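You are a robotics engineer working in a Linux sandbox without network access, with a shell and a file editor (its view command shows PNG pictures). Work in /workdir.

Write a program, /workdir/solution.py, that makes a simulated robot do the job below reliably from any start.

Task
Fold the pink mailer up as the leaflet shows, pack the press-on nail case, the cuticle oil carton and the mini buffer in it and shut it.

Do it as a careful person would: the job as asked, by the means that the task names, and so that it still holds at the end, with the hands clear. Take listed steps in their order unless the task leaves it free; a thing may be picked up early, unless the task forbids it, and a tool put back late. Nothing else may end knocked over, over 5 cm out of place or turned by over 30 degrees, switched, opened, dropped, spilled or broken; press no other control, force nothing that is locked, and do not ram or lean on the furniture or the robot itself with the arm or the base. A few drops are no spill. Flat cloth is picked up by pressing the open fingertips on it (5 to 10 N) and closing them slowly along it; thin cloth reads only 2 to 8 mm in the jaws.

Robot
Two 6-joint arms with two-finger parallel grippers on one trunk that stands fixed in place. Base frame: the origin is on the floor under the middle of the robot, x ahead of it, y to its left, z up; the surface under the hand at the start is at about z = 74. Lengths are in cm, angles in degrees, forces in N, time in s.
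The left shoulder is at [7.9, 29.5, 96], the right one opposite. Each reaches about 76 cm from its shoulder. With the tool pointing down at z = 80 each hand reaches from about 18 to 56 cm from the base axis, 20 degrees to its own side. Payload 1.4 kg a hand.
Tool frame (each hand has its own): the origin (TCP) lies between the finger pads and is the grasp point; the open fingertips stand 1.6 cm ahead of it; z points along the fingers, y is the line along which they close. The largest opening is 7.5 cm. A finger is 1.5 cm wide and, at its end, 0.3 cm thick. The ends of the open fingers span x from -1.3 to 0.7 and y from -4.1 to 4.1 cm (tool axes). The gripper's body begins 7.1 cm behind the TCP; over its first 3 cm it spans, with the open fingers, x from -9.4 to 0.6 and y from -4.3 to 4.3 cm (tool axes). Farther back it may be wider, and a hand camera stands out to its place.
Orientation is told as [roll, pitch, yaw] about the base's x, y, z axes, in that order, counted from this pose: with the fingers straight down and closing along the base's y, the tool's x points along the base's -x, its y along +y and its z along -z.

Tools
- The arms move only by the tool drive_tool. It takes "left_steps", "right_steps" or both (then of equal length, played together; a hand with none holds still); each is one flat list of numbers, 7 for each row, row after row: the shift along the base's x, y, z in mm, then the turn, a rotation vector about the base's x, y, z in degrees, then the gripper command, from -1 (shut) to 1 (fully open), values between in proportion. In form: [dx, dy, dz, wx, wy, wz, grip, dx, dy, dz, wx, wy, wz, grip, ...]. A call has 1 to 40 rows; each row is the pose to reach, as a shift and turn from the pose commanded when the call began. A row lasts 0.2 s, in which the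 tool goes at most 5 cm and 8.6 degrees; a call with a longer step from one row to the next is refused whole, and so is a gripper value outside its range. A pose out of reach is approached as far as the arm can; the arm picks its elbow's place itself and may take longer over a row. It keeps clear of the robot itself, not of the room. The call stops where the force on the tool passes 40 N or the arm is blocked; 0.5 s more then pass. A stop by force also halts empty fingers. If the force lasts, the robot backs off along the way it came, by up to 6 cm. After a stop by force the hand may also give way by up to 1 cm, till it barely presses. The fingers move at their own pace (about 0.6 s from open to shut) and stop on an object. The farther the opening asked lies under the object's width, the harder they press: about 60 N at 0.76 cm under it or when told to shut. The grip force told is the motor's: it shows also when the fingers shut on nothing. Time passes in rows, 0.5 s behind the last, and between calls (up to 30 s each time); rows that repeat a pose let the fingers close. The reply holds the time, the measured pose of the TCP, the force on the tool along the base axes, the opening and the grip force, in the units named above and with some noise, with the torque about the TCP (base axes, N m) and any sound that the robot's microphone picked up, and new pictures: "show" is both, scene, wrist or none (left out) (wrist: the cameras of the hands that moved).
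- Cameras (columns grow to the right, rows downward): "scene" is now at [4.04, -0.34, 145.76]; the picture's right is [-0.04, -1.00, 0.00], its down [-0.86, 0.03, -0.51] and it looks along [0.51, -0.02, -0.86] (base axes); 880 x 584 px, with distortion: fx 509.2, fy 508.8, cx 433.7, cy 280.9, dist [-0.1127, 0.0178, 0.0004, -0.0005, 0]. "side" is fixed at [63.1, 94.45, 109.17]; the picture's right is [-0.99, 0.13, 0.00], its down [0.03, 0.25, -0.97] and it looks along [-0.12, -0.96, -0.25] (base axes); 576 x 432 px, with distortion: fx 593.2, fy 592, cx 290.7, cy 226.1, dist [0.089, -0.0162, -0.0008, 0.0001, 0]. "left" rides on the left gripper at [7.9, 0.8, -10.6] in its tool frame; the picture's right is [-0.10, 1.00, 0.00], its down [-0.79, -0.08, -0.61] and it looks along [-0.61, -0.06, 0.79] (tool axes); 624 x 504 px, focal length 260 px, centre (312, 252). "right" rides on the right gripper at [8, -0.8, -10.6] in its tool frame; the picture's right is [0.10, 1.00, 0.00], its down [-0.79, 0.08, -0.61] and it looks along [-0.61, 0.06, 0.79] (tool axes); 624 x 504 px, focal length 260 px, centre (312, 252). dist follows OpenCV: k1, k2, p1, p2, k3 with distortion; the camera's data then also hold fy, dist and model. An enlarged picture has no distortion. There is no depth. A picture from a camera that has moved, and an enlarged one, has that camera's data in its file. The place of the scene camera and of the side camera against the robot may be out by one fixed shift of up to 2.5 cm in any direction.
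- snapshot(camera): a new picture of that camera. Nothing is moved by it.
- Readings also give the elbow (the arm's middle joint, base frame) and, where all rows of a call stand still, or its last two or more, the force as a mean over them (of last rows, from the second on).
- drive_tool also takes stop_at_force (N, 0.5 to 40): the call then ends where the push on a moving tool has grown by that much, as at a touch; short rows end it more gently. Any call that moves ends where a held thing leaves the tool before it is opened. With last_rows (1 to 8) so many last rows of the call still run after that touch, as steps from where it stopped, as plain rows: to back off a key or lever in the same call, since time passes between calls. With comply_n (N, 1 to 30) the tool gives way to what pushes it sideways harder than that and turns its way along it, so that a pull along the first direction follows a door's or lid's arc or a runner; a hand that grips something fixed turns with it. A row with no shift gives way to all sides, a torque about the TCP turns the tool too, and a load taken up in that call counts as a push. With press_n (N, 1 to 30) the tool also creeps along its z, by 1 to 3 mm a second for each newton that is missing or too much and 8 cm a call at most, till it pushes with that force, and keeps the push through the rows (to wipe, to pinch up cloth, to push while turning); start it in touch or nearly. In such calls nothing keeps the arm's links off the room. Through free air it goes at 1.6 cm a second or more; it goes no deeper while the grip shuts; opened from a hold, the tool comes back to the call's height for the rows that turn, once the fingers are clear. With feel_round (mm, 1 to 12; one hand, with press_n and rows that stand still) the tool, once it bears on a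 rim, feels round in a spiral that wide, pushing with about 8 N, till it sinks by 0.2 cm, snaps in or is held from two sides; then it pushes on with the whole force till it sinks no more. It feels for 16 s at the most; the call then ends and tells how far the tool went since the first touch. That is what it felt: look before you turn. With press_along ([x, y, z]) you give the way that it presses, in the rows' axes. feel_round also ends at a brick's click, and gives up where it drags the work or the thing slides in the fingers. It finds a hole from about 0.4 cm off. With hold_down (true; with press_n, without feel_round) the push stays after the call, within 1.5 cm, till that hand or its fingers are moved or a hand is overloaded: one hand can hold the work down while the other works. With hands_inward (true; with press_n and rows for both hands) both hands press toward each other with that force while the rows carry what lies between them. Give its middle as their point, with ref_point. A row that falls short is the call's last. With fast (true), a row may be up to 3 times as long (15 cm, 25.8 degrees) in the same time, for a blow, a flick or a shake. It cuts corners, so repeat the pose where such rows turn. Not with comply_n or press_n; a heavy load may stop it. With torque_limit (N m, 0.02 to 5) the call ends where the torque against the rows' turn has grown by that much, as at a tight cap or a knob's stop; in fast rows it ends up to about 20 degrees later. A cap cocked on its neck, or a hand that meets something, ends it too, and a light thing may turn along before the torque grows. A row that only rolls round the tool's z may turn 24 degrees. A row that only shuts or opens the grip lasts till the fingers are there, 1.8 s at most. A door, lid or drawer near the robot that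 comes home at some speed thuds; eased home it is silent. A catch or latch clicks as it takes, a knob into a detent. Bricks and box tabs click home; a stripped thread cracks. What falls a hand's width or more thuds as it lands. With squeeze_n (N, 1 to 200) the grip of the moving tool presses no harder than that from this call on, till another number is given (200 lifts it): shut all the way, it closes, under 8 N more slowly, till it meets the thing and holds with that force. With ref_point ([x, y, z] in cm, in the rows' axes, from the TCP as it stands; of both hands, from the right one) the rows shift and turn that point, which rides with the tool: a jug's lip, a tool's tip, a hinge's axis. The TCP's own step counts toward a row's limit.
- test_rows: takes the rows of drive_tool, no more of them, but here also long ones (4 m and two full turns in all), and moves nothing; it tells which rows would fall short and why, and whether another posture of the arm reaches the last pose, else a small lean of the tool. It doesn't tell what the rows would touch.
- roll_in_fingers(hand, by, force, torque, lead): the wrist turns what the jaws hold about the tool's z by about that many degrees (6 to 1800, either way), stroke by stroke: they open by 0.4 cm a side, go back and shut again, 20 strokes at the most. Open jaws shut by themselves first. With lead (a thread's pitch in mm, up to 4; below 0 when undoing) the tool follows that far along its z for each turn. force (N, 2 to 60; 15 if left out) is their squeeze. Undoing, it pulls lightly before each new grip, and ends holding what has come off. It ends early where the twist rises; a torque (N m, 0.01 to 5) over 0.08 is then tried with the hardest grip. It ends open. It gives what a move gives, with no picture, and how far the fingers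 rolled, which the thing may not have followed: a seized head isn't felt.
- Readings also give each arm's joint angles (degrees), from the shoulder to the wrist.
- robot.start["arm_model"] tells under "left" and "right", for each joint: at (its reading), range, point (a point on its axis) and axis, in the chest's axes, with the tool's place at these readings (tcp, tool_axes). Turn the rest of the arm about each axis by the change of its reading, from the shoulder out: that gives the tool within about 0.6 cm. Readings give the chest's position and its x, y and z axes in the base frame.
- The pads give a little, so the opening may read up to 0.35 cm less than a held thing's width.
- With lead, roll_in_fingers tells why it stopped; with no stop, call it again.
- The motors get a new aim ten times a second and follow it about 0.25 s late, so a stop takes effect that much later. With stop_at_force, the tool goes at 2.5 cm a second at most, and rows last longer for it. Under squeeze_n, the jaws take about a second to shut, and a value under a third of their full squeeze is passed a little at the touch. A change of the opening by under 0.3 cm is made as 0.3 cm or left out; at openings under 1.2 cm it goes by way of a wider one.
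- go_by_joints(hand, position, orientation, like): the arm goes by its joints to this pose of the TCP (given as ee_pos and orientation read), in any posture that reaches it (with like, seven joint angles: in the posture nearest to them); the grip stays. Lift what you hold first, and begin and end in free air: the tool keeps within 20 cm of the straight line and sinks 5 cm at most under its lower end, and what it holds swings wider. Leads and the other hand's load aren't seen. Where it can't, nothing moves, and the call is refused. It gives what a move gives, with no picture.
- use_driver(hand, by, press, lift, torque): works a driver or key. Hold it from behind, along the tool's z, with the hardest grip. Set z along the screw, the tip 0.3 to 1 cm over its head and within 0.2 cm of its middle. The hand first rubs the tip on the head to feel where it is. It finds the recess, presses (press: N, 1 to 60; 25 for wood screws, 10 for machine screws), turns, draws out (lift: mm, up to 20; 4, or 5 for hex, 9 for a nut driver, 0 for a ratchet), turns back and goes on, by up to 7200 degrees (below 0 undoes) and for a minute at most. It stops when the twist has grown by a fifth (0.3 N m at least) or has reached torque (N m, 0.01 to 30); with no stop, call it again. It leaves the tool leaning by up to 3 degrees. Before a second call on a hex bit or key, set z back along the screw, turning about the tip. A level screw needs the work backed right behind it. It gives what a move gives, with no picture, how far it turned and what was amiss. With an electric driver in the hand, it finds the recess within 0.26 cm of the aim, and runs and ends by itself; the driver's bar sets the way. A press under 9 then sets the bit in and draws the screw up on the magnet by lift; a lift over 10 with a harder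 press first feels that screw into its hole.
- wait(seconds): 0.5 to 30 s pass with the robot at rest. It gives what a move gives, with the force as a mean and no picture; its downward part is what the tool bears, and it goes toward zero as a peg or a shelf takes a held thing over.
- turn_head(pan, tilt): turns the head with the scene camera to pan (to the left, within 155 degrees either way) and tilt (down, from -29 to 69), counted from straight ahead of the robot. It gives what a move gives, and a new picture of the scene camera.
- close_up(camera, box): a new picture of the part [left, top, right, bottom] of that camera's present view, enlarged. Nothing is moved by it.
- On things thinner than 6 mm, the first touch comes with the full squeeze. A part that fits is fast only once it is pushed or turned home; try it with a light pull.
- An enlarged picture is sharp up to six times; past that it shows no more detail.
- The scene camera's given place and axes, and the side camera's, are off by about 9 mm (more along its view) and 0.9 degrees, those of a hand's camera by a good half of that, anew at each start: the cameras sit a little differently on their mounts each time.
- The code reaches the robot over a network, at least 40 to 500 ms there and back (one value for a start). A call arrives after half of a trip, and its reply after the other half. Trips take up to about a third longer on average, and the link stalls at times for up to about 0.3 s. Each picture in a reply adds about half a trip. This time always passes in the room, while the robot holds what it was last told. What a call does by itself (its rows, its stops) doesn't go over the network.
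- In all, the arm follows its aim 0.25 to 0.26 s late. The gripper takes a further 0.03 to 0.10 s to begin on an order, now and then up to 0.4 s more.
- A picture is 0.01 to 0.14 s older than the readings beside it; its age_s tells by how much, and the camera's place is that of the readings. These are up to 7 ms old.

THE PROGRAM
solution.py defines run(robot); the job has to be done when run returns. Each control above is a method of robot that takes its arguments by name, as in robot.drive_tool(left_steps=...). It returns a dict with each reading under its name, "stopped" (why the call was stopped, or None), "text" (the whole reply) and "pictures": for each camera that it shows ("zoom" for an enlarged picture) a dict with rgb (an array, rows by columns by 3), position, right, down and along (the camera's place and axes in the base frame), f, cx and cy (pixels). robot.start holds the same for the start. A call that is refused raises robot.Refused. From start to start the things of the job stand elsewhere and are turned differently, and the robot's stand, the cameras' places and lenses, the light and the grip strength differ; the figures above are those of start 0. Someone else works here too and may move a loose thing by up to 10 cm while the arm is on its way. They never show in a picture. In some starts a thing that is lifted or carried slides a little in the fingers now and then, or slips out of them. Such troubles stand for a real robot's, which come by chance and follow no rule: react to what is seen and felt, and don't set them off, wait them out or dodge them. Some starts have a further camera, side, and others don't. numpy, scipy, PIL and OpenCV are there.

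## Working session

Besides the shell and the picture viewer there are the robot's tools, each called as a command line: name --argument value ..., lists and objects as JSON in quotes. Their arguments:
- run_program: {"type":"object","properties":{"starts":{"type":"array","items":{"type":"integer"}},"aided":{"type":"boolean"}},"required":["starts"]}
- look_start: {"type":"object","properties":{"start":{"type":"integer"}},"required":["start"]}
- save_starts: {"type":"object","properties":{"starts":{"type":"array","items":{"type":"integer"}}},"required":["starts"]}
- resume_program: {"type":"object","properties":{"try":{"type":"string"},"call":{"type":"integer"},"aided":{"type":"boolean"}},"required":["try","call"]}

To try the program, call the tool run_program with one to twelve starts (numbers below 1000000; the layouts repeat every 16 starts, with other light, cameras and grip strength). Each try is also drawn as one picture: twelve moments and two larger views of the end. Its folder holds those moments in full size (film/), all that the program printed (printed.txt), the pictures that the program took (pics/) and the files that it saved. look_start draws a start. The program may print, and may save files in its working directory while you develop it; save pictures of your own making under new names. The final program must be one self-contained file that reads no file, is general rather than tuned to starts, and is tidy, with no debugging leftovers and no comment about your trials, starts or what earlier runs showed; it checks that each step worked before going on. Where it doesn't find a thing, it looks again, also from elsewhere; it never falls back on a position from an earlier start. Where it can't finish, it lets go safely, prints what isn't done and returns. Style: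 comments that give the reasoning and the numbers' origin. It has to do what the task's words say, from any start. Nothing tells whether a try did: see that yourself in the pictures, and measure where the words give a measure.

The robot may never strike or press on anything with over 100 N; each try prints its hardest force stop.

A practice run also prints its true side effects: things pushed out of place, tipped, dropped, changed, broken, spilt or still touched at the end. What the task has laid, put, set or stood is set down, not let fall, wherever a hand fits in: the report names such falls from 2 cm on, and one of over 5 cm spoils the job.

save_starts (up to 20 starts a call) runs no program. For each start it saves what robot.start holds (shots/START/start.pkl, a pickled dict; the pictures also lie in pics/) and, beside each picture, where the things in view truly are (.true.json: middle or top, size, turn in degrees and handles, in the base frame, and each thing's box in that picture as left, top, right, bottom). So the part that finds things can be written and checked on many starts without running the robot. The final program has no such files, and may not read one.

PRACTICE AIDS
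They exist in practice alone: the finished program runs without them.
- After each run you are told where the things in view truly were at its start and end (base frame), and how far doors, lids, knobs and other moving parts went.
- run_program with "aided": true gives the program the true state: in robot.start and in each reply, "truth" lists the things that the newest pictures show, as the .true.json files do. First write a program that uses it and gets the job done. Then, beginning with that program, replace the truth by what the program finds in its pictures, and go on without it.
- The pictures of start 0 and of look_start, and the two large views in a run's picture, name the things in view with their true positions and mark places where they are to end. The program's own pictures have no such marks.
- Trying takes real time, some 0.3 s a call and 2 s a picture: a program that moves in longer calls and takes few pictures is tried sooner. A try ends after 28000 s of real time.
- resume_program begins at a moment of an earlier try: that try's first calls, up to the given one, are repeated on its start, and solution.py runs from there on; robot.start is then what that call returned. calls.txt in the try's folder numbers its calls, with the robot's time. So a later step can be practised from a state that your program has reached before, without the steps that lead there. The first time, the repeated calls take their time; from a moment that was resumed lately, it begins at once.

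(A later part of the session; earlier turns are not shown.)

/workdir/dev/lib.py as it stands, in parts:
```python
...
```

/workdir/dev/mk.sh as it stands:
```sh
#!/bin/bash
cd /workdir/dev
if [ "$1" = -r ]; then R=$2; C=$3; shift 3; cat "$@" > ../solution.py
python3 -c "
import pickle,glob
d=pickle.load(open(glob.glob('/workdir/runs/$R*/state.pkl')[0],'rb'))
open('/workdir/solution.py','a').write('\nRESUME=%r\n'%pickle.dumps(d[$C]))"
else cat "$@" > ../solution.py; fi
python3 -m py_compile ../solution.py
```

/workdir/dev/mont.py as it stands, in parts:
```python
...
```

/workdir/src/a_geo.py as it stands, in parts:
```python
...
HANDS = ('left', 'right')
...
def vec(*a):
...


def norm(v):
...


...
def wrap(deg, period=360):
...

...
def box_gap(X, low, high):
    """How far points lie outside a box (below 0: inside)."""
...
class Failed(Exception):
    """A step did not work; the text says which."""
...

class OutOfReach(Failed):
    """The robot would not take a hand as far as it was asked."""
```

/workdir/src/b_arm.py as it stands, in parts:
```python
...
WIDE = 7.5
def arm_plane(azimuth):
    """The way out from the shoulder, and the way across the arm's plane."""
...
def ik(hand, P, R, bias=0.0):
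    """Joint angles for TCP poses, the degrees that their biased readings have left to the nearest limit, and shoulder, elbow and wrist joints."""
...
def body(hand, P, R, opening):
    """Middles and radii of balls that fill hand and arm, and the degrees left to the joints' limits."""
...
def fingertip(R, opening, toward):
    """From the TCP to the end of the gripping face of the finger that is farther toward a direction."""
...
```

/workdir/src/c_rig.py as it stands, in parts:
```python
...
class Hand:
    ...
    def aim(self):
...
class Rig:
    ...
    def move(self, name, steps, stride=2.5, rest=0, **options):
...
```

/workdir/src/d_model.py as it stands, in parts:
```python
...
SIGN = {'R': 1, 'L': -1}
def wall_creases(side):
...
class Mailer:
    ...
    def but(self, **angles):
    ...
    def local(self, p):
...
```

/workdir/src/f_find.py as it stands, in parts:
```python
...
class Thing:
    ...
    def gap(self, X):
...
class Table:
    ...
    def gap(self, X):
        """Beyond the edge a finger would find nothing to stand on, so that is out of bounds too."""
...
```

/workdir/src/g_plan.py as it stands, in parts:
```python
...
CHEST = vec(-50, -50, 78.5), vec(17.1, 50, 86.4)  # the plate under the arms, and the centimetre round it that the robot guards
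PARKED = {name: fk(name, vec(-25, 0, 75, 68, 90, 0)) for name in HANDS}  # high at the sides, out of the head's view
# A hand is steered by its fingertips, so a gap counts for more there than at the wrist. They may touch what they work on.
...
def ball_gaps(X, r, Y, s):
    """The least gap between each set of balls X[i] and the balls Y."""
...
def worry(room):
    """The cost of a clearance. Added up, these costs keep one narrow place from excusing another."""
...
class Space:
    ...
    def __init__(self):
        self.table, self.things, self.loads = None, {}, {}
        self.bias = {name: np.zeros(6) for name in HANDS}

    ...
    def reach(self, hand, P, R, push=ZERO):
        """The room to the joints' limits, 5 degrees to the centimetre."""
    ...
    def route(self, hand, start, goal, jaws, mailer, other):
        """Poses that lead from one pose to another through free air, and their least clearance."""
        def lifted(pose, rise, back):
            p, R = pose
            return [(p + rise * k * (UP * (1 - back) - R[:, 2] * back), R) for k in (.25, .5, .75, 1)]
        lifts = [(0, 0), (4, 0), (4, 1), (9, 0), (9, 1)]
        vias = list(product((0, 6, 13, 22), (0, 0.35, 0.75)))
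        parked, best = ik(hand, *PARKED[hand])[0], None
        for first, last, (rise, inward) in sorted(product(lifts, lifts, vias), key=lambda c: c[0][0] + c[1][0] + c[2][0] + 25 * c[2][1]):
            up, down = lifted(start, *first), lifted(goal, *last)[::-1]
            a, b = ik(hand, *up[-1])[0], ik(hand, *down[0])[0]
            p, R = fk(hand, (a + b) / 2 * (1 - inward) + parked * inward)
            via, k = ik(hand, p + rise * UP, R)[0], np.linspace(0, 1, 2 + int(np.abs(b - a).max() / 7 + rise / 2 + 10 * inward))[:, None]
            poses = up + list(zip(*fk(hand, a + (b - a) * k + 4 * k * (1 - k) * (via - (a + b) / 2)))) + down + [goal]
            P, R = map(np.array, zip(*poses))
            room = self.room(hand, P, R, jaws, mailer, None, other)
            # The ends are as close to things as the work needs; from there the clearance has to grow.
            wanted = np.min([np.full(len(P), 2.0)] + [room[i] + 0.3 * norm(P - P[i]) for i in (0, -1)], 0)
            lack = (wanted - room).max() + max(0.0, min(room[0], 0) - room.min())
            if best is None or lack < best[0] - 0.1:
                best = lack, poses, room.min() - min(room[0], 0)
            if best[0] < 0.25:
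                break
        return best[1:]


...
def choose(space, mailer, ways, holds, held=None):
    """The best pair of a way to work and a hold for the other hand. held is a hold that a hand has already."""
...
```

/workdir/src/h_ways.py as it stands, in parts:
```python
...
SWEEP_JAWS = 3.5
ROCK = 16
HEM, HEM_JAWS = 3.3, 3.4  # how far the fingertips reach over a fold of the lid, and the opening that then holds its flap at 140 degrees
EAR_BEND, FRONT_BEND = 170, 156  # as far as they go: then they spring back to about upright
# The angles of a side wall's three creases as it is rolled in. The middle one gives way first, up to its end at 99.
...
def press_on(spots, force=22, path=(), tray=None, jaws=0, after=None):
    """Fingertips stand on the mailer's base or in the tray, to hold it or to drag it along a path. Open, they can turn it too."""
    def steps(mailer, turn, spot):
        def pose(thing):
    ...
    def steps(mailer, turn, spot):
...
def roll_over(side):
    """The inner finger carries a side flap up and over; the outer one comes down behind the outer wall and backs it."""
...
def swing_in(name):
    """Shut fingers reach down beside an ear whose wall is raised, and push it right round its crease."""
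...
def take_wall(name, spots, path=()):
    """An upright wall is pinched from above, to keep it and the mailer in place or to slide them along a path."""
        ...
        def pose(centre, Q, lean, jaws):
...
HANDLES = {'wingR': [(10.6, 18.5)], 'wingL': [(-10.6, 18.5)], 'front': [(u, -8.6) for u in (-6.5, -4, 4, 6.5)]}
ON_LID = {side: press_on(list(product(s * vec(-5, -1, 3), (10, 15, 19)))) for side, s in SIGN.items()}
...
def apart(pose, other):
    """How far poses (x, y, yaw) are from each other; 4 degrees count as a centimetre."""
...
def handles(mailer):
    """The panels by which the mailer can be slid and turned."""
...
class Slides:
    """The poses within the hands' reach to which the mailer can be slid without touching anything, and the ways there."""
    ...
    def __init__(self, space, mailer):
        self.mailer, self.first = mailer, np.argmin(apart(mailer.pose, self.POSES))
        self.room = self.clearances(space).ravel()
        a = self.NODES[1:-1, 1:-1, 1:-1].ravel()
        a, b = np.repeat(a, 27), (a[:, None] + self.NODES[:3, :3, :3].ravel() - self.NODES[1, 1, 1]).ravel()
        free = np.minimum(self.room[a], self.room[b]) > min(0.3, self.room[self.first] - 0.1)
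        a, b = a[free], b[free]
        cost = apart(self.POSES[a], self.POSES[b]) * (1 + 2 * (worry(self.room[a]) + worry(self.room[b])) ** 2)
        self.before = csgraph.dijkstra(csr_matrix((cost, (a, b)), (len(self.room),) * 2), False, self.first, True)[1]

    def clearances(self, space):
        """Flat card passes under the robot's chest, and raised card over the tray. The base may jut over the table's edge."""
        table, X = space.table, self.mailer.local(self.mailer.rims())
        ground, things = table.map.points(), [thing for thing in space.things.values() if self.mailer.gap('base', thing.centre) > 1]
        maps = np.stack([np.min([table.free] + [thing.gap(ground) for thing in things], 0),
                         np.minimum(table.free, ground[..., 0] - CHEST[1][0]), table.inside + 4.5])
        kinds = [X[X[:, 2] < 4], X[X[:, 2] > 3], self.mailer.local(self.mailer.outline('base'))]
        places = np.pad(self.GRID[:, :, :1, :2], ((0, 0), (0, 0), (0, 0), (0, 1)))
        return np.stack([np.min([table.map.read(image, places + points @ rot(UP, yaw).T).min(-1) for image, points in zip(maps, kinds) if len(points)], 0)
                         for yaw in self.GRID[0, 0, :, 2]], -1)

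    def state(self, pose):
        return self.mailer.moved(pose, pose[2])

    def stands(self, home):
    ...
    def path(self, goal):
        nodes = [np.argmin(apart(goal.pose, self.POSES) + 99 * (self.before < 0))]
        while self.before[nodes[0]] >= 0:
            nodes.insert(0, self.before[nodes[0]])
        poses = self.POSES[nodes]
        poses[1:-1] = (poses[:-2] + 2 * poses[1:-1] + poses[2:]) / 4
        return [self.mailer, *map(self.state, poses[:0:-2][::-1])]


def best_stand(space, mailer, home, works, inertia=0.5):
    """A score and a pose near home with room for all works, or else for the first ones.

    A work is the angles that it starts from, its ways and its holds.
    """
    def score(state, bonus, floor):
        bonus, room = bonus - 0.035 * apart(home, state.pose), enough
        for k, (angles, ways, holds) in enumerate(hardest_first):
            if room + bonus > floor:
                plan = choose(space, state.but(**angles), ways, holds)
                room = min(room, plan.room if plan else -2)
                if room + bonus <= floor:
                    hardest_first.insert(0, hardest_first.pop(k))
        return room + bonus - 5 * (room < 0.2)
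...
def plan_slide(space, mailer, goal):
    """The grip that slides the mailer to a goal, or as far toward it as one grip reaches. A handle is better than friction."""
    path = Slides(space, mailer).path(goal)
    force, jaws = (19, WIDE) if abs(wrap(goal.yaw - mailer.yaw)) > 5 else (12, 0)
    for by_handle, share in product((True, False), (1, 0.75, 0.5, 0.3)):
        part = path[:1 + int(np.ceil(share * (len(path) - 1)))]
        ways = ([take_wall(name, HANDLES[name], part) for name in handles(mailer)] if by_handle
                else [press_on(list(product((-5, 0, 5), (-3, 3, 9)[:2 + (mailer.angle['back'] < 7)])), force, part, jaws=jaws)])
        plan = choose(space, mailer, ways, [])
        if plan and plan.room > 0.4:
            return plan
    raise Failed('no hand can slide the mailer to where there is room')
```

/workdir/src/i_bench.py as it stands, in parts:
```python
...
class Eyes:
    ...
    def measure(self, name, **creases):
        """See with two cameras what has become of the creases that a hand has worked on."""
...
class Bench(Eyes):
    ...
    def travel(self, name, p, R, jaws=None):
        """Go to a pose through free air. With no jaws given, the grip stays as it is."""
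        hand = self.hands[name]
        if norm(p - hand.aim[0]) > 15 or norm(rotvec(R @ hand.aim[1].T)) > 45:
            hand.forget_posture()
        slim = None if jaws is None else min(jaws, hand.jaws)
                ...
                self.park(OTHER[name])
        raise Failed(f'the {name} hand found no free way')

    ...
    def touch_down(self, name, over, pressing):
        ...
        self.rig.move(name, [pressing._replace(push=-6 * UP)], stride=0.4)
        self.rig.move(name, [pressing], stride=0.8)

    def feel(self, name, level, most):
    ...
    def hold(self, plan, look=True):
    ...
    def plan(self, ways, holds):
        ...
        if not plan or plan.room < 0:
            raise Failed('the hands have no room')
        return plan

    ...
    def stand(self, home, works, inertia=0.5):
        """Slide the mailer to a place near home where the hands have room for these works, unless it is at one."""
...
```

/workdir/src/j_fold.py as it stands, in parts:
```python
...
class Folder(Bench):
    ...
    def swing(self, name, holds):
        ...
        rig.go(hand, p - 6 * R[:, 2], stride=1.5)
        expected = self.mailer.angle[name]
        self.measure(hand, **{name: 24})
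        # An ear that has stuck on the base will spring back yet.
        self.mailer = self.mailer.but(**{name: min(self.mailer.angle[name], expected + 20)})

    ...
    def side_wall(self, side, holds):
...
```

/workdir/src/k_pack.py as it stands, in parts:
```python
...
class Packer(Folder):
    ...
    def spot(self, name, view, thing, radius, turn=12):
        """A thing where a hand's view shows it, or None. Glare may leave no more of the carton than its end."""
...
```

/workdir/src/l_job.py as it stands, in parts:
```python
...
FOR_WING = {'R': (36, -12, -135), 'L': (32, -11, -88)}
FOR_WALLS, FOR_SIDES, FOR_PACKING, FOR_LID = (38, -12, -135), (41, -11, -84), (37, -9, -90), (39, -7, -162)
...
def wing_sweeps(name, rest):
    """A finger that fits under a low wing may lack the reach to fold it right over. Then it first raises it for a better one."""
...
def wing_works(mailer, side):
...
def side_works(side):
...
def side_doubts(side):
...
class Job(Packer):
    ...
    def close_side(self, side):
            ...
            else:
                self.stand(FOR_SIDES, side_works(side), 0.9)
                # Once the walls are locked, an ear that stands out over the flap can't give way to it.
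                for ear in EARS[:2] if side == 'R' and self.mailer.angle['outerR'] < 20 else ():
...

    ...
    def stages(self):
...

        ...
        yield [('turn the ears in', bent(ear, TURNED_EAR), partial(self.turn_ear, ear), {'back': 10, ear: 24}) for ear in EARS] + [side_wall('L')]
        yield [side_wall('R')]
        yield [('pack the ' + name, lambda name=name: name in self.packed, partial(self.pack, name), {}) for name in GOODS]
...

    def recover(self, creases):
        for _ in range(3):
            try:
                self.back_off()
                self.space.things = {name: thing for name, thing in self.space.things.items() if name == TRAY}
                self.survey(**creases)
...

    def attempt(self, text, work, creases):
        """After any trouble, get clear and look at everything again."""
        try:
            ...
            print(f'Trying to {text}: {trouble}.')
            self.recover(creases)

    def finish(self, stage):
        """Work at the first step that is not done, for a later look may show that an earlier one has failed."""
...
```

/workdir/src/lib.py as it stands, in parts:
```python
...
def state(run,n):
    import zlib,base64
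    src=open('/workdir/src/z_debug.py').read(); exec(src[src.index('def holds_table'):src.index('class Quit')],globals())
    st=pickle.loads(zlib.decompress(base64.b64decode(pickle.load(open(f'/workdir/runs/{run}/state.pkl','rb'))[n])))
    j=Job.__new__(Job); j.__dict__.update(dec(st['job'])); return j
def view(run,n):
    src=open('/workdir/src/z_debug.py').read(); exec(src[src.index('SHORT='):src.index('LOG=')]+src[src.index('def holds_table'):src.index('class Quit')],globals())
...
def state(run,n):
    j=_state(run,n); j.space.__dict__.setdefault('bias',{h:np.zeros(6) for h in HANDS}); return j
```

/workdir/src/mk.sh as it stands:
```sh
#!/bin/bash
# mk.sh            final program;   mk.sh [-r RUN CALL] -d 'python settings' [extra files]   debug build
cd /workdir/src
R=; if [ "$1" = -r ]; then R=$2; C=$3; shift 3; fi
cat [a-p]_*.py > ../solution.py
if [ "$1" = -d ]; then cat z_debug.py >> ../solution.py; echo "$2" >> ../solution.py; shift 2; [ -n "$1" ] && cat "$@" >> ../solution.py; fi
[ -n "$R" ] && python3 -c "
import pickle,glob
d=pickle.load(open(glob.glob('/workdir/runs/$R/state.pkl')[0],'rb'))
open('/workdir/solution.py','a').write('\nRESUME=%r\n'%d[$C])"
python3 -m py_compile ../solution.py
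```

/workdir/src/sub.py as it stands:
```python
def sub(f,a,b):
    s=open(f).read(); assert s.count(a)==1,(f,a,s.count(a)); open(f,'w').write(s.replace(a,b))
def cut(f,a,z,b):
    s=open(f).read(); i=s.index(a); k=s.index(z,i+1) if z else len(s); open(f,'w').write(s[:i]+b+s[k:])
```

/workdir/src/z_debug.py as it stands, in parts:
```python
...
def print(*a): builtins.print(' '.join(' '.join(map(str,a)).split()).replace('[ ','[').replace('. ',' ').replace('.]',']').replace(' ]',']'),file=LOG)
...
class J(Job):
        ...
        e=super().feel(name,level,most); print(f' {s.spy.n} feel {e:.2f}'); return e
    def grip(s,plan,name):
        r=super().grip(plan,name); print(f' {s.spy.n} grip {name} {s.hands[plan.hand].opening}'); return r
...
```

View /workdir/v/m.png

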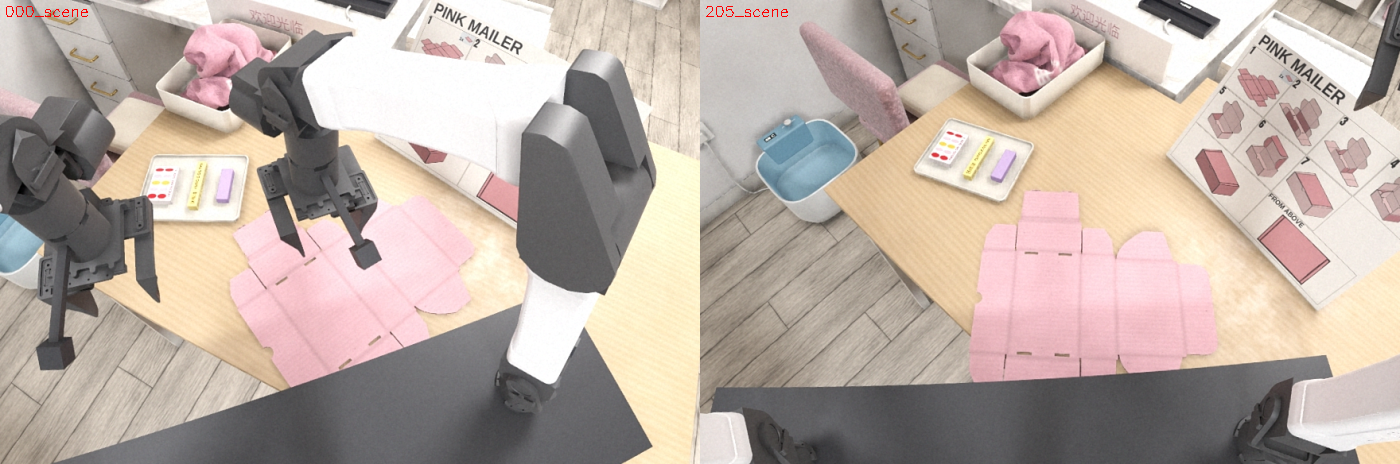

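```bash
cd /workdir/src; cat fmap.py; sed -n '/^class Table/,$p' f_find.py; cat > t.py <<'E'
from lib import *
j=state('124_start11',3); M,S=j.mailer,j.space
for side in 'RL':
    for home in ((*FOR_WING[side][:2],M.yaw),FOR_WING[side]):
        t=time.time(); b=best_stand(S,M,home,wing_works(M,side)); print(side,home,round(b[0],2),b[1].pose,round(time.time()-t))
j=state('124_start11',148); M,S=j.mailer,j.space
plan=choose(S,M,wing_sweeps('wingL',19),[ON_LID['L']]); st=plan.steps(M)[0]; h=plan.hold.steps(M)[-1]
print(M.pose,plan.room,st.p,st.R[:,2],st.R[:,0],ik('right',st.p,st.R)[0],h.p,h.R[:,2])
other=body('left',h.p,h.R,0)[:2]
poses,room=S.route('right',PARKED['right'],(st.p,st.R),3.5,M,other); print(room)
P,R=map(np.array,zip(*poses)); X,r,_=body('right',P,R,3.5)
print(np.c_[P,S.reach('right',P,R),(S.table.gap(X)-r).min(-1),ball_gaps(X,r,*other)-1].round(1)[::2])
E
python3 t.py; W=120 ./tt 124_start11 3 63 | grep -v 'o7.5' | head -30
```

```text
from lib import *
from multiprocessing import Pool
class NoTable:
    def gap(s,X): return 0*X[...,0]+9
def free():
    S=Space(); S.table=NoTable(); return S
def _row(a):
    x,yaw=a; o=''
    for y in YS:
        M=Mailer((x,y),yaw,**ANG); ps=[choose(free(),M.but(**an),w,h) for an,w,h in WORKS]
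        r=min(p.room if p else -1 for p in ps); o+='  . ' if r<0 else f'{ps[0].hand[0]}{min(99,int(r*10)):02d} '
    return o
def fmap(ang,works,xs=(34,39,44),ys=(-24,-16,-8,0),yaws=(-165,-145,-125,-105,-85)):
    global ANG,WORKS,YS; ANG,WORKS,YS=ang,works,ys
    with Pool(2) as P: rows=P.map(_row,[(x,w) for w in yaws for x in xs])
    print('x',xs,'y',ys)
    for k,w in enumerate(yaws): print(f'{w:5d}','| '.join(rows[k*len(xs):(k+1)*len(xs)]))
class Table:
    """The table's edge and its free part. One picture tells no height, so all behind that part counts as 30 cm tall."""

    def __init__(self, view, wood, mailer, tray):
        self.map = Map(vec(55, -5, TABLE), 65, 0.5)
        pink, yellow, light = (self.map.of(view, cv2.GaussianBlur(image, (0, 0), 1.2)) for image in (view.pink, view.yellow, view.light))
        seen, grey = self.map.of(view, 1) > .99, 2 * (pink - wood[0]) - (yellow - wood[1])
        # Glare and shade change the wood's colour gradually; the floor and all that stands on the table begin with a step.
        step = sum(k * cv2.morphologyEx(image, cv2.MORPH_GRADIENT, disc(1)) for k, image in ((1.5, yellow), (1, light)))
        even = seen & (step < 0.075 + 1.5 * np.median(step[seen & (grey < .06)]))
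        n, patches = cv2.connectedComponents(cv2.erode(np.uint8(even), disc(2)))
        wooden = cv2.dilate(np.uint8(np.isin(patches, [k for k in range(1, n) if np.percentile(grey[patches == k], 25) < 0.15])), disc(3))
        work = cv2.dilate(self.map.shadow(view, mailer.shapes() + tray.shapes()), disc(1))
        # An edge of the table is a line that has nearly all the wood on one side and runs along it for 18 cm.
        border, cells = self.outline(wooden | work)[:, 0, ::-1], np.moveaxis(np.indices(seen.shape), 0, -1)
        in_sight = cv2.erode(np.uint8(seen & (work == 0)), disc(4))[tuple(border.T)]
        self.inside = np.full(seen.shape, 30.0)
        for normal in arm_plane(np.arange(0, 360, 0.5))[0][:, :2]:
            offset = np.percentile(border @ normal, 98)
            if in_sight[abs(offset - border @ normal) < 1.5].sum() * self.map.cell > 18:
                self.inside = np.minimum(self.inside, (offset + 1 - cells @ normal) * self.map.cell)
        glare = seen & (grey < np.where(light > np.percentile(light[wooden > 0], 15), 0.32, 0.1)) & (self.inside > 0)
        free = cv2.fillPoly(0 * work, [self.outline(wooden | work | glare)], 1)
        behind = cv2.morphologyEx((np.maximum.accumulate(free) - free) * seen, cv2.MORPH_OPEN, disc(8))
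        self.free = self.map.cell * np.subtract(*(cv2.distanceTransform(m, cv2.DIST_L2, 5).clip(0, 999) for m in (1 - behind, behind)))

    @staticmethod
    def outline(mask):
        mask = cv2.morphologyEx(cv2.morphologyEx(mask, cv2.MORPH_CLOSE, disc(3)), cv2.MORPH_OPEN, disc(3))
        return max(cv2.findContours(mask, cv2.RETR_EXTERNAL, cv2.CHAIN_APPROX_NONE)[0], key=cv2.contourArea)

    def gap(self, X):
        """Beyond the edge a finger would find nothing to stand on, so that is out of bounds too."""
        height = X[..., 2] - TABLE
        return np.minimum(np.maximum(self.map.read(self.free, X), height - 30), np.maximum(self.map.read(self.inside, X), 3 * height - 2))


R (36, -12, np.float64(-161.18100996354426)) 0.86 [  28.   -6. -130.] 6
R (36, -12, -135) 0.95 [  28.   -6. -130.] 3
L (32, -11, np.float64(-161.18100996354426)) 0.85 [  25.   -3. -170.] 19
L (32, -11, -88) 1.09 [ 28. -15. -80.] 8
[  31.59   -3.65 -185.37] 1.0320534333819666 [ 43.92 -23.89  80.42] [-0.37  0.29 -0.88] [-0.2  -0.95 -0.24] [  6.85  55.69  66.14  78.63  70.36 -78.16] [ 33.72 -13.04  75.82] [-0.05 -0.53 -0.85]
-0.6999999761581419
[[ 37.2 -44.6 113.5   2.7   8.   26.5]
 [ 36.1 -44.1 115.1   1.9   9.6  26.5]
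 [ 35.6 -43.8 115.9   1.4  10.4  26.5]
 [ 39.  -41.8 111.2   1.1   5.4  25.7]
 [ 41.8 -39.2 106.2   0.8   0.6  24.6]
 [ 43.8 -35.9 101.    0.5   1.1  23.1]
 [ 45.  -32.2  95.5   0.2  -0.2  17.2]
 [ 45.  -28.1  90.   -0.1   0.2  10.7]
 [ 43.9 -23.9  84.4  -0.3   1.7   5.2]
 [ 43.9 -23.9  83.4   0.    1.7   5.1]
 [ 43.9 -23.9  81.4   0.7   1.7   5.1]]
4 r [-5 9.1 4] lag[0 -0.1 0.4] F[0 1 2] o7.49
6 r [-4.9 9.3 1.3] lag[-0.1 -0.2 0.1] F[9 1 2] o7.49
7 r [-5.1 9.2 0.6] lag[0.1 -0.2 -0.2] p[0 0 -6] F[7 0 11] o7.49
8 r [-5.1 9.1 0.5] lag[0.1 -0.1 -0.1] p[0 0 -19] F[3 -1 23] o7.49
9 r [-5.9 4.4 0.6] lag[1.7 0.3 -0.2] p[-12 -2 -19] F[12 2 20] o7.49
10 r [-6.8 8.4 4.1] lag[0 -0 0.4] F[1 0 -3] o7.49
11 r [-5.7 44.4 37.8] lag[-0.4 -0.4 -0.3] F[-4 2 5] o7.49
14 r [-5 8.8 4.5] lag[0 0.1 -0.1] F[-1 1 2] o7.49
16 r [-4.8 9.1 1.6] lag[-0.2 -0.1 -0.2] F[-1 1 2] o7.49
17 r [-5.3 9 0.6] lag[0.3 -0 -0.1] p[0 0 -6] F[2 0 10] o7.49
18 r [-5.3 9 0.4] lag[0.2 -0 0] p[0 0 -19] F[-2 -0 22] o7.49
19 r [-2.4 5 0.6] lag[0.7 0.1 -0.2] p[2 -12 -19] F[-6 11 17] o7.49
20 r [-5.8 9 4.2] lag[0.1 -0.3 0.4] F[-0 1 -2] o7.49
21 r [-6.2 44.3 37.4] lag[0.1 -0.4 0.1] F[1 1 3] o7.49
24 r [-4.8 9.3 4.1] lag[-0.2 -0.3 0.2] F[-1 0 3] o7.49
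26 r [-4.5 9.4 1.4] lag[-0.4 -0.4 -0.1] F[-1 1 2] o7.49
27 r [-4.8 9.2 0.5] lag[-0.2 -0.2 -0.2] p[0 0 -6] F[-0 0 11] o7.49
28 r [-4.7 9.1 0.4] lag[-0.3 -0.1 -0.1] p[0 0 -19] F[2 2 26] o7.49
29 r [-3.6 8.1 0.6] lag[0 -1.6 -0.3] p[6 -11 -19] F[-6 14 25] o7.36
30 r [-5.7 11 4.8] lag[0.4 -0.3 -0.1] F[0 -0 -3] o7.49
31 r [-6.1 43.9 37.6] lag[-0 0.1 -0.2] F[-4 1 4] o7.49
34 l [-4.5 -3.1 3.9] lag[-0.5 0.1 0.4] F[-0 -1 1] o7.49
36 l [-4.9 -3.3 1.2] lag[-0.1 0.3 0.1] F[0 1 3] o7.49
37 l [-4.9 -3.1 0.6] lag[-0.1 0.1 -0.3] p[0 0 -6] F[-1 0 11] o7.49
38 l [-4.7 -3.1 0.4] lag[-0.3 0.1 -0.1] p[0 0 -19] F[-2 1 24] o7.49
39 l [-8 1.1 0.4] lag[0.4 -1.6 -0.1] p[-11 -6 -19] F[6 10 13] o7.49
40 l [-5.8 -1.5 4.2] lag[-0.1 0.1 0.2] F[-1 -0 -3] o7.49
41 l [-10.3 -51.1 37.5] lag[-0.4 -0.2 -0] F[-0 1 -4] o7.49
44 l [-5 -2.8 4.6] lag[0 -0.2 -0.3] F[0 -2 2] o7.49
46 l [-5.2 -3.2 1.3] lag[0.2 0.2 0] F[4 -8 1] o7.49
```

```bash
cd /workdir/runs; ls 124_start11 | grep -v -E 'fit|view'; ls 124_start11/film; python3 /workdir/dev/mont.py 2 640 124_start11/film/$(ls 124_start11/film | sed -n 3p) ../start0/pics/000_side.png
```

```text
calls.txt
film
film.png
log.txt
pics
printed.txt
solution.py
state.pkl
trace.txt
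00_0s.png
01_53s.png
02_81s.png
03_104s.png
04_154s.png
05_188s.png
06_226s.png
07_281s.png
08_360s.png
09_426s.png
10_516s.png
11_570s.png
```

View /workdir/v/m.png

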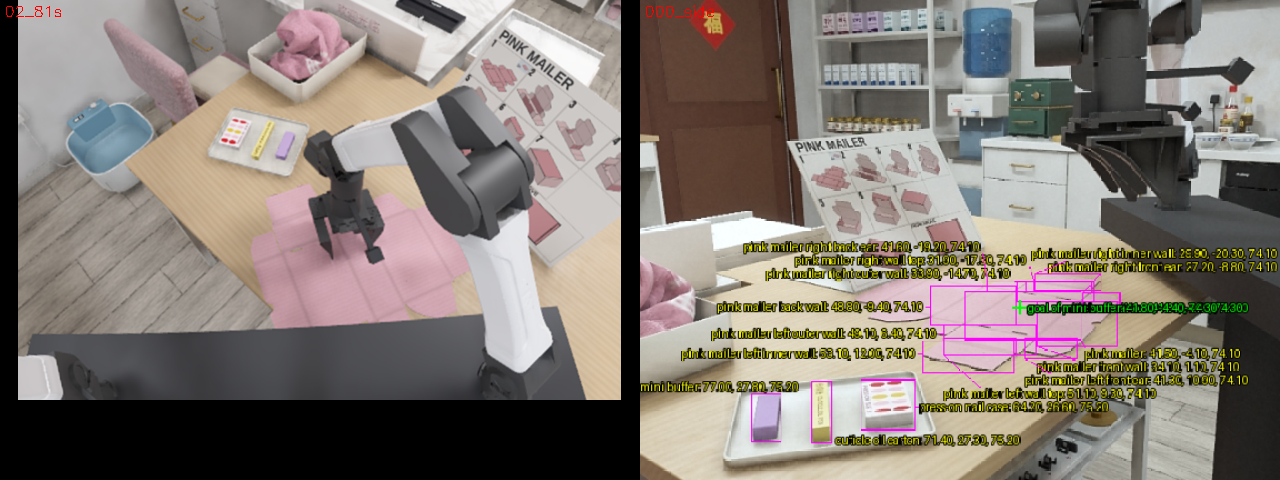

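```bash
cd /workdir/src; cat > t.py <<'E'
from sub import *
sub('g_plan.py','''PARKED =''','''TRUNK = vec(-50, -7, 0), vec(8.5, 7, 80)          # the column under it
PARKED =''')
sub('h_ways.py',"np.min([table.free] + [thing","np.min([table.free, box_gap(ground, *TRUNK)] + [thing")
sub('g_plan.py',"vias = list(product((0, 6, 13, 22), (0, 0.35, 0.75)))","vias = list(product((0, 6, 13, 22), (0, 0.35, 0.75), (0, 22)))")
sub('g_plan.py',"for first, last, (rise, inward) in sorted(product(lifts, lifts, vias), key=lambda c: c[0][0] + c[1][0] + c[2][0] + 25 * c[2][1]):",
"for first, last, (rise, inward, swing) in sorted(product(lifts, lifts, vias), key=lambda c: c[0][0] + c[1][0] + c[2] @ vec(1, 25, 0.5)):")
sub('g_plan.py',"+ parked * inward)","+ parked * inward + swing * np.eye(6)[0])")
sub('a_geo.py','''class OutOfReach(Failed):''','''class Cramped(Failed):
    """The hands lack room where the mailer stands."""


class OutOfReach(Cramped):''')
sub('i_bench.py',"raise Failed(f'the {name} hand found no free way')","raise Cramped(f'the {name} hand found no free way')")
sub('i_bench.py',"raise Failed('the hands have no room')","raise Cramped('the hands have no room')")
sub('g_plan.py',"self.table, self.things, self.loads = None, {}, {}","self.table, self.things, self.loads, self.cramped = None, {}, {}, []")
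sub('h_ways.py','''        bonus, room = bonus - 0.035 * apart(home, state.pose), enough
''','''        bonus, room = bonus - 0.035 * apart(home, state.pose) - sum(max(0, 1 - apart(pose, state.pose) / 4) for pose in space.cramped), enough
''')
sub('l_job.py','''            self.recover(creases)

''','''            self.space.cramped += [self.mailer.pose] if self.mailer and isinstance(trouble, Cramped) else []
            self.recover(creases)
        else:
            self.space.cramped = []

''')
sub('l_job.py','"""After any trouble, get clear and look at everything again."""','"""After any trouble, get clear and look at everything again. A place that proved cramped is shunned in the next try."""')
sub('lib.py',"; return j\n_state" if 0 else "for h in HANDS}); return j","for h in HANDS}); j.space.__dict__.setdefault('cramped',[]); return j")
sub('z_debug.py','''    def grip(s,plan,name):''','''    def hold(s,plan,**k):
        a=s.mailer.pose; b=plan.steps(s.mailer)[-1].mailer.pose
        if apart(a,b)>.1: print(f'{s.spy.n} SLIDE',a,b,plan.way.spot[plan.i],plan.way.pinched or plan.steps(s.mailer)[-1].jaws)
        return super().hold(plan,**k)
    def grip(s,plan,name):''')
E
python3 t.py; cat > t2.py <<'E'
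from lib import *
from multiprocessing import Pool
def f(a):
    run=a; j=state(run,3); M,S=j.mailer,j.space; o=f'{run} {M.pose.round()}'
    for side in 'RL':
        home=(*FOR_WING[side][:2],M.yaw); b=best_stand(S,M,home,wing_works(M,side)); o+=f' | {side} {b[0]:.2f} {(b[1].pose-M.pose).round()}'
    return o
with Pool(2) as P: print(*P.map(f,[f'124_start{s}' for s in range(12)]+['119_start12','119_start13']),sep='\n')
E
python3 t2.py; for s in 0 1 2 3 4 5 6 7 8 9 10; do echo $s $(awk '/PLAN flip/{exit} /stock/' ../runs/124_start$s/log.txt | grep -o '{.*}' | tr -d '\n'); done
```

```text
124_start0 [  41.   -6. -125.] | R 1.33 [0. 0. 0.] | L 1.04 [-13.  -0.  15.]
124_start1 [  33.  -22. -157.] | R 0.91 [-2.  1. 17.] | L 0.95 [ -8.   7. -23.]
124_start2 [ 43. -23. -70.] | R 1.21 [ -6.  11. -10.] | L 1.25 [-12.  11.   0.]
124_start3 [  38.  -26. -128.] | R 1.19 [ -1.  14. -12.] | L 1.01 [-10.  14.  28.]
124_start4 [ 40. -22. -83.] | R 0.98 [-6.  1.  3.] | L 0.94 [-12.   4.  -7.]
124_start5 [  30.  -12. -106.] | R 0.98 [ -2.   3. -14.] | L 1.15 [-2.  0.  6.]
124_start6 [  35.  -25. -118.] | R 1.26 [ 2. 13. -2.] | L 1.02 [-4. 10. 28.]
124_start7 [ 43. -23. -64.] | R 0.95 [ -9.   2. -16.] | L 0.79 [-12.  -1.  -6.]
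124_start8 [  28.  -27. -107.] | R 1.09 [  3.  15. -13.] | L 0.92 [-6. 12.  7.]
124_start9 [ 47. -22. -88.] | R 1.09 [-10.   4.  -2.] | L 0.96 [-10.   4.  18.]
124_start10 [  24.  -20. -151.] | R 0.95 [ 4.  5. 21.] | L 0.79 [-2. 11. 41.]
124_start11 [  26.   -8. -161.] | R 0.86 [ 2.  2. 31.] | L 0.77 [-1. -1. 51.]
119_start12 [  38.   -9. -111.] | R 1.19 [-4. -3. -9.] | L 1.13 [-10.  -3.  11.]
119_start13 [  33.  -12. -148.] | R 1.69 [0. 0. 0.] | L 0.61 [ -8.  -3. -12.]
0 {x=41.5 y=-4.1 yaw=-126}
1 {x=33.2 y=-19.2 yaw=-158}{x=27.4 y=-14.2 yaw=-164}{x=23.1 y=-16.6 yaw=-169}{x=24.0 y=-15.4 yaw=-174}
2 {x=44.9 y=-24.7 yaw=-71}{x=35.3 y=-16.4}{x=33.0 y=-13.3 yaw=-68}
3 {x=39.0 y=-27.4 yaw=-127}{y=-13.5 yaw=-132}{x=37.7 y=-11.4}
4 {x=38.7 y=-20.9 yaw=-82}{x=29.9 y=-19.1}{x=28.8}
5 {x=30.6 y=-13.9 yaw=-106}{x=28.5 yaw=-102}{y=-11.9}
6 {x=34.1 y=-26.3 yaw=-118}{x=35.8 y=-16.6 yaw=-123}{y=-12.3}
7 {x=44.8 y=-22.0 yaw=-64}{x=38.8 yaw=-68}{x=35.1 y=-20.6 yaw=-72}
8 {x=29.9 y=-25.0 yaw=-107}{x=32.5 y=-13.8 yaw=-110}{x=31.7 y=-13.0 yaw=-113}
9 {x=48.3 y=-21.2 yaw=-88}{x=39.5 y=-18.3 yaw=-96}{x=36.8 y=-17.3 yaw=-90}
10 {x=25.9 y=-19.2 yaw=-151}{x=30.5 y=-14.3 yaw=-145}{x=28.3 y=-13.4 yaw=-137}
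```

```bash
cd /workdir/src; cat > t.py <<'E'
from sub import *
sub('h_ways.py','''        return [self.mailer, *map(self.state, poses[:0:-2][::-1])]
''','''        return [self.mailer, *map(self.state, poses[:0:-2][::-1])]

    def looped(self, path):
        """Pressed card turns with the fingers only while it slides, by 2 degrees to the centimetre. Loops make up the distance."""
        poses = np.unwrap([state.pose for state in path], axis=0, period=360)
        loops = round((abs(poses[-1, 2] - poses[0, 2]) / 2 - norm(poses[-1, :2] - poses[0, :2])) / (2 * np.pi * LOOP) + 0.4)
        if loops < 1:
            return path
        k = np.linspace(0, 1, 10 * loops + 1)
        line = np.transpose([np.interp(k, np.linspace(0, 1, len(path)), column) for column in poses.T])
        ways = [line + LOOP * (arm_plane(phase + 360 * loops * k)[0] - arm_plane(phase + 0 * k)[0]) for phase in range(0, 360, 45)]
        return [*map(self.state, min(ways, key=lambda way: sum(worry(self.room[self.node(pose)]) for pose in way)))]
''')
sub('h_ways.py',"self.mailer, self.first = mailer, np.argmin(apart(mailer.pose, self.POSES))","self.mailer, self.first = mailer, self.node(mailer.pose)")
sub('h_ways.py','''    def state(self, pose):''','''    def node(self, pose):
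        return np.argmin(apart(pose, self.POSES))

    def state(self, pose):''')
cut('h_ways.py',"    path = Slides(space, mailer).path(goal)","        plan = choose(space, mailer, ways, [])",'''    slides, spots = Slides(space, mailer), list(product((-5, 0, 5), (-3, 3, 9)[:2 + (mailer.angle['back'] < 7)]))
    path, (force, jaws) = slides.path(goal), (19, WIDE) if abs(wrap(goal.yaw - mailer.yaw)) > 5 else (12, 0)
    for by_handle, share in product((True, False), (1, 0.75, 0.5, 0.3)):
        part = path[:1 + int(np.ceil(share * (len(path) - 1)))]
        ways = ([take_wall(name, HANDLES[name], part) for name in handles(mailer)] if by_handle
                else [press_on(spots, force, slides.looped(part) if share > 0.3 else part, jaws=jaws)])
''')
sub('h_ways.py','''ROCK = 16
''','''ROCK = 16
LOOP = 2.3
''')
E
python3 t.py; grep -n 'def arm_plane' -A4 b_arm.py; cat > t2.py <<'E'
from lib import *
from multiprocessing import Pool
def f(run):
    j=state(run,3); M,S=j.mailer,j.space; o=f'{run} {M.pose.round()}'
    b=best_stand(S,M,(36,-12,M.yaw),wing_works(M,'R'))[1]; t=time.time(); p=plan_slide(S,M,b)
    return o+f' {p.hand} {p.room:.1f} {p.way.spot[p.i]} {time.time()-t:.0f}s '+' '.join(str(s.mailer.pose.round()) for s in p.steps(M)[2::2])
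def g(a):
    run,n,w,h=a; j=state(run,n); M,S=j.mailer,j.space; p=choose(S,M,[eval(w)],[eval(h)]); return f'{a} {p and p.room}'
with Pool(2) as P:
    print(*P.map(f,['124_start11','124_start10','124_start1']),sep='\n')
    print(*P.map(g,[('124_start4',361,"swing_in('bearL')",'AT_FRONT'),('124_start9',342,"swing_in('bearL')",'AT_FRONT'),('124_start7',441,"swing_in('bearL')",'AT_FRONT'),('124_start2',348,"roll_over('L')",'AT_EAR'),('124_start2',399,"roll_over('L')",'AT_EAR'),('124_start6',439,"roll_over('L')",'AT_EAR')]),sep='\n')
j=state('124_start2',399); M=j.mailer
for M in (state('124_start2',348).mailer,M):
    p=choose(j.space,M,[roll_over('L')],[])
    for s in p.steps(M): print(M.local(s.p+fingertip(s.R,s.jaws,M.u)).round(1),M.local(s.p+fingertip(s.R,s.jaws,-M.u)).round(1),[round(s.mailer.angle[n]) for n in wall_creases('L')],(s.push@M.R).round())
E
python3 t2.py
```

```text
14:def arm_plane(azimuth):
15-    """The way out from the shoulder, and the way across the arm's plane."""
16-    out = np.stack([cos(azimuth), sin(azimuth), 0 * azimuth], -1)
17-    return out, np.cross(UP, out)
18-
124_start11 [  26.   -8. -161.] right 2.5 [-5.  9.] 0s [  26.   -8. -161.] [  26.   -7. -155.] [  23.   -9. -145.] [  22.  -12. -135.] [  25.  -11. -126.] [  28.   -6. -130.]
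124_start10 [  24.  -20. -151.] right 2.5 [-5.  9.] 0s [  24.  -20. -151.] [  22.  -17. -147.] [  20.  -17. -143.] [  21.  -18. -137.] [  25.  -18. -133.] [  28.  -15. -130.]
124_start1 [  33.  -22. -157.] right 2.3 [-5.  9.] 0s [  33.  -22. -157.] [  30.  -19. -154.] [  26.  -20. -151.] [  26.  -22. -148.] [  29.  -23. -144.] [  31.  -21. -140.]
('124_start4', 361, "swing_in('bearL')", 'AT_FRONT') 1.669449422966573
('124_start9', 342, "swing_in('bearL')", 'AT_FRONT') 1.7902689784681058
('124_start7', 441, "swing_in('bearL')", 'AT_FRONT') 2.5
('124_start2', 348, "roll_over('L')", 'AT_EAR') 1.5354115581964531
('124_start2', 399, "roll_over('L')", 'AT_EAR') 0.8696700592178379
('124_start6', 439, "roll_over('L')", 'AT_EAR') 1.5354115581964531
[-24.6   0.5   4.9] [-24.6   0.5   4.9] [0, 0, 0] [0. 0. 0.]
[-24.6   0.5   0.9] [-24.6   0.5   0.9] [0, 0, 0] [0. 0. 0.]
[-22.1   0.5   0.9] [-22.1   0.5   0.9] [6, 7, 3] [0. 0. 1.]
[-19.    0.3   5.7] [-19.    0.3   5.7] [26, 18, 7] [ 2. -0.  2.]
[-14.6  -1.    8.8] [-14.6  -1.    8.8] [48, 30, 10] [ 3. -0.  0.]
[-9.7 -1.5  9.6] [-9.7 -1.5  9.6] [72, 43, 12] [ 3. -0. -2.]
[-6.5 -1.9  8.2] [-13.9  -1.9   8.2] [88, 58, 13] [ 1.  0. -3.]
[-5.6 -1.9  6.1] [-13.1  -1.9   6.1] [89, 86, 13] [-1.  0. -4.]
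[-5.8 -1.9  4. ] [-11.7  -1.9   4. ] [90, 99, 27] [0. 0. 0.]
[-7.  -1.9  2.5] [-10.3  -1.9   2.5] [90, 99, 52] [0. 0. 0.]
[-7.4 -1.9  1.8] [-10.   -1.9   1.8] [90, 90, 90] [ 0.  0. -8.]
[-9.  -1.9 11.1] [-13.5  -1.9   8. ] [53, 55, 55] [0. 0. 0.]
[-9.  -1.9  7.1] [-13.5  -1.9   4. ] [53, 55, 55] [0. 0. 0.]
[-8.2 -1.9  6.7] [-12.7  -1.9   3.6] [53, 55, 55] [0. 0. 0.]
[-7.4 -1.9  7.2] [-11.8  -1.9   4.2] [65, 55, 55] [ 1. -0.  0.]
[-6.  -1.9  6.7] [-10.9  -1.9   4.5] [78, 55, 55] [ 2. -0.  0.]
[-4.7 -1.9  5.8] [-10.   -1.9   4.6] [90, 55, 55] [3. 0. 0.]
[-5.8 -1.9  4. ] [-11.7  -1.9   4. ] [90, 99, 27] [0. 0. 0.]
[-7.  -1.9  2.5] [-10.3  -1.9   2.5] [90, 99, 52] [0. 0. 0.]
[-7.4 -1.9  1.8] [-10.   -1.9   1.8] [90, 90, 90] [ 0.  0. -8.]
```

```bash
cd /workdir/src; ./lg 124_start1 253 287 | cut -c1-220; W=120 ./tt 124_start1 264 272; ./lg 124_start1 515 590 | cut -c1-200;  W=120 ./tt 124_start1 522 533; ./lg 124_start5 308 341 | cut -c1-200
```

```text
253 stock back~68/65 lid~-65/-64 {back=65 lid=-64 bearR=-1 wingR=91 bearL=-1}
== 253 raise the front wall 1173s
253 PLAN sweep_over 1.1 l| r
256 look r 0.2 back~68/65 lid~-65/-64 
>> 271 stopped in row 1 (right hand): the force on the tool passed its limit at 55 N (the readings are from after the stop); the commanded pose is now
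Trying to raise the front wall: the right hand stopped: stopped in row 1 (right hand): the force on the tool passed its limit at 55 N (the readings ar
287 stock front~0/1 fearR~0/0 fearL~0/0 {back=60 yaw=-156}
== 287 raise the front wall 1387s
287 PLAN sweep_over 0.8 l| r
264 l [-3.6 -7.9 2.9] lag[0.2 0.2 0] F[1 -6 2] o7.49
265 l [-3.6 -7.8 2.8] lag[0.3 0.2 0] F[1 -6 4] o7.49
266 r [0.2 15.2 9.3] lag[-0.2 0 0.3] F[0 -0 -3] o0.0
267 r [4.4 -0.5 4.3] lag[-0.4 0 0.3] F[-1 1 4] o0.0
268 r [5 -0.7 1.3] lag[-1 0.2 0.3] F[2 1 6] o0.0
269 r [4.9 -0.5 0.8] lag[-0.9 0 -0.2] p[0 0 -6] F[4 2 26] o0.0
270 r [5.5 -0.6 0.4] lag[-1.4 0.1 0.2] p[0 0 -22] F[7 -0 39] o0.0
270 r [5.5 -0.6 0.4] lag[-1.4 0.1 0.2] p[0 0 -22] F[7 -0 39] o0.0
271 r [4.7 -0.5 0.9] lag[0 0 0] F[1 1 5] o0.0
272 l [-3.6 -7.8 2.8] lag[0.3 0.2 0.1] F[-1 -0 1] o7.49
520 measure l 1.1 fearR~78/92 outerL~87/90 topL~29/42 innerL~29/12 {fearR=92}
520-525 follow outerL 90/89 topL 75/98 innerL 75/63 [0.8 -0.3 4.5] {bearL=90 topL=98 innerL=63}
538 stock front~90/87 back~90/89 outerL~90/90 {bearR=91 topL=70 innerL=107}
== 538 roll the side walls in 2705s
538 PLAN press_top 2.5 l [-9.5 0] z[-0 0.3 -1] x[0 1 0.3]
541 look l 0.7 
552 stock front~90/87 back~90/89 outerL~90/90 
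== 552 roll the side walls in 2742s
552 PLAN press_top 2.5 l [-9.5 0] z[0 0.3 -1] x[0 1 0.3]
555 look l 0.8 
566 stock front~90/87 back~90/83 outerL~90/90 {back=83}
== 566 roll the side walls in 2778s
568 look r 0.9 front~90/87 back~90/83 lid~-67/-61 
571 grip front 0.27
577 stock back~90/65 lid~-79/-61 wingR~99/90 outerL~90/52 {back=65 fearL=88 bearL=86 outerL=52 innerL=59 x=40.6 y=-9.0 yaw=-92}
577 PLAN roll_over 1.7 r| l
579 look l 0.0 back~90/65 lid~-79/-61 wingR~99/90 outerL~90/52 {topL=51}
Trying to roll the side walls in: the left hand does not see the mailer where it was.
588 stock front~90/87 back~90/65 lid~-67/-61 outerR~0/0 innerR~0/-0 outerL~90/52 
== 588 roll the side walls in 2847s
588 PLAN roll_over 1.7 r| l
590 look l 0.0 back~90/65 lid~-67/-61 outerL~90/52 
Trying to roll the side walls in: the left hand does not see the mailer where it was.
522 l [-10 -1.5 6.4] lag[0.1 -0 -1.2] p[0 0 -3] F[-10 -3 5] o6.4
523 l [-8.9 -1.1 4.6] lag[-0.8 -0.4 0.1] p[1 1 -6] F[-7 -1 3] o6.01
524 l [-9.8 -0.9 2.8] lag[0.1 -0.6 0.4] p[-2 1 -6] F[1 -0 4] o3.67
526 l [-9.1 -0.5 2.6] lag[-1.2 -0.9 -1] F[12 1 -0] o2.61
527 l [-9.7 -0.5 2.8] lag[-0.6 -0.9 -1.1] F[13 3 1] o1.09
528 l [-9.8 -0.4 2.8] lag[0.1 -0.1 -0] F[14 2 -1] o1.25
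529 l [-10 -0.5 2.6] lag[0.3 0 0.2] p[0 0 -14] F[11 1 12] o1.25
530 l [-9.7 -0.3 2.8] lag[-0.2 -0.2 -0.2] F[13 2 0] o1.33
531 l [-9.9 -0 2.8] lag[-0.1 -0.5 -0.2] F[10 2 -2] o2.85
532 l [-10.8 -2.2 9.4] lag[0.3 -0.4 -0.2] F[-2 0 -3] o2.85
533 r [8.6 2.1 1.8] lag[0.1 0.5 0.3] F[3 5 -4] o3.0
308 measure r 0.4 back~61/67 bearR~24/1 {back=67 lid=-70 wingR=91 x=36.5 yaw=-90}
== 308 turn the ears in 1841s
308 PLAN swing_in 0.8 r| l
310 look r 0.3 back~65/67 bearR~11/1 
311-321 follow back 60/51 bearR 170/166 [4.2 -5.2 2.5] {back=51 lid=-67 bearR=166}
325 measure r 0.0 back~65/52 bearR~97/88 {bearR=88}
Trying to turn the ears in: the right hand does not see the mailer where it was.
341 stock back~51/52 bearR~89/88 {y=-14.7}
== 341 turn the ears in 1984s
341 PLAN swing_in 1.1 l| r
```

```bash
cd /workdir/src; cat > t.py <<'E'
from sub import *
sub('i_bench.py','''        self.rig.move(name, [pressing], stride=0.8)
''','''        # If it has met the surface early, the stiff arm would press far too hard.
        hand = self.hands[name]
        p, R = hand.pose
        hand.shift = hand.shift + np.clip((hand.aim[0] - p) @ R[:, 2], 0, 1) * R[:, 2]
        self.rig.move(name, [pressing], stride=0.8)
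''')
sub('j_fold.py','''        expected = self.mailer.angle[name]
        self.measure(hand, **{name: 24})
''','''        expected, loose = self.mailer.angle[name], {wall: 6} if self.mailer.angle[wall] < 75 and wall == 'back' else {}
        # The last of the push has leant a loose back wall over to about 50 degrees.
        self.mailer = self.mailer.but(**dict.fromkeys(loose, 51))
        self.measure(hand, **{name: 24}, **loose)
''')
sub('l_job.py','''    def recover(self, creases):
''','''    def recover(self, creases):
        for side in SIGN:
            if self.presses[side] and self.clicks[side] < 2:
                creases = {**side_doubts(side), **creases}
''')
sub('l_job.py',"        yield [side_wall('R')]","        yield [side_wall(side) for side in 'LR']")
sub('l_job.py','''                self.stand(FOR_SIDES, side_works(side), 0.9)
''','''                self.presses[side] = 0
                self.stand(FOR_SIDES, side_works(side), 0.9)
''')
E
python3 t.py; ./mk.sh -d 'TRIES=5; MAX_TIME=6000'; rm -rf ../src_bak_125; cp -r ../src ../src_bak_125
```

```text
(no output)
```

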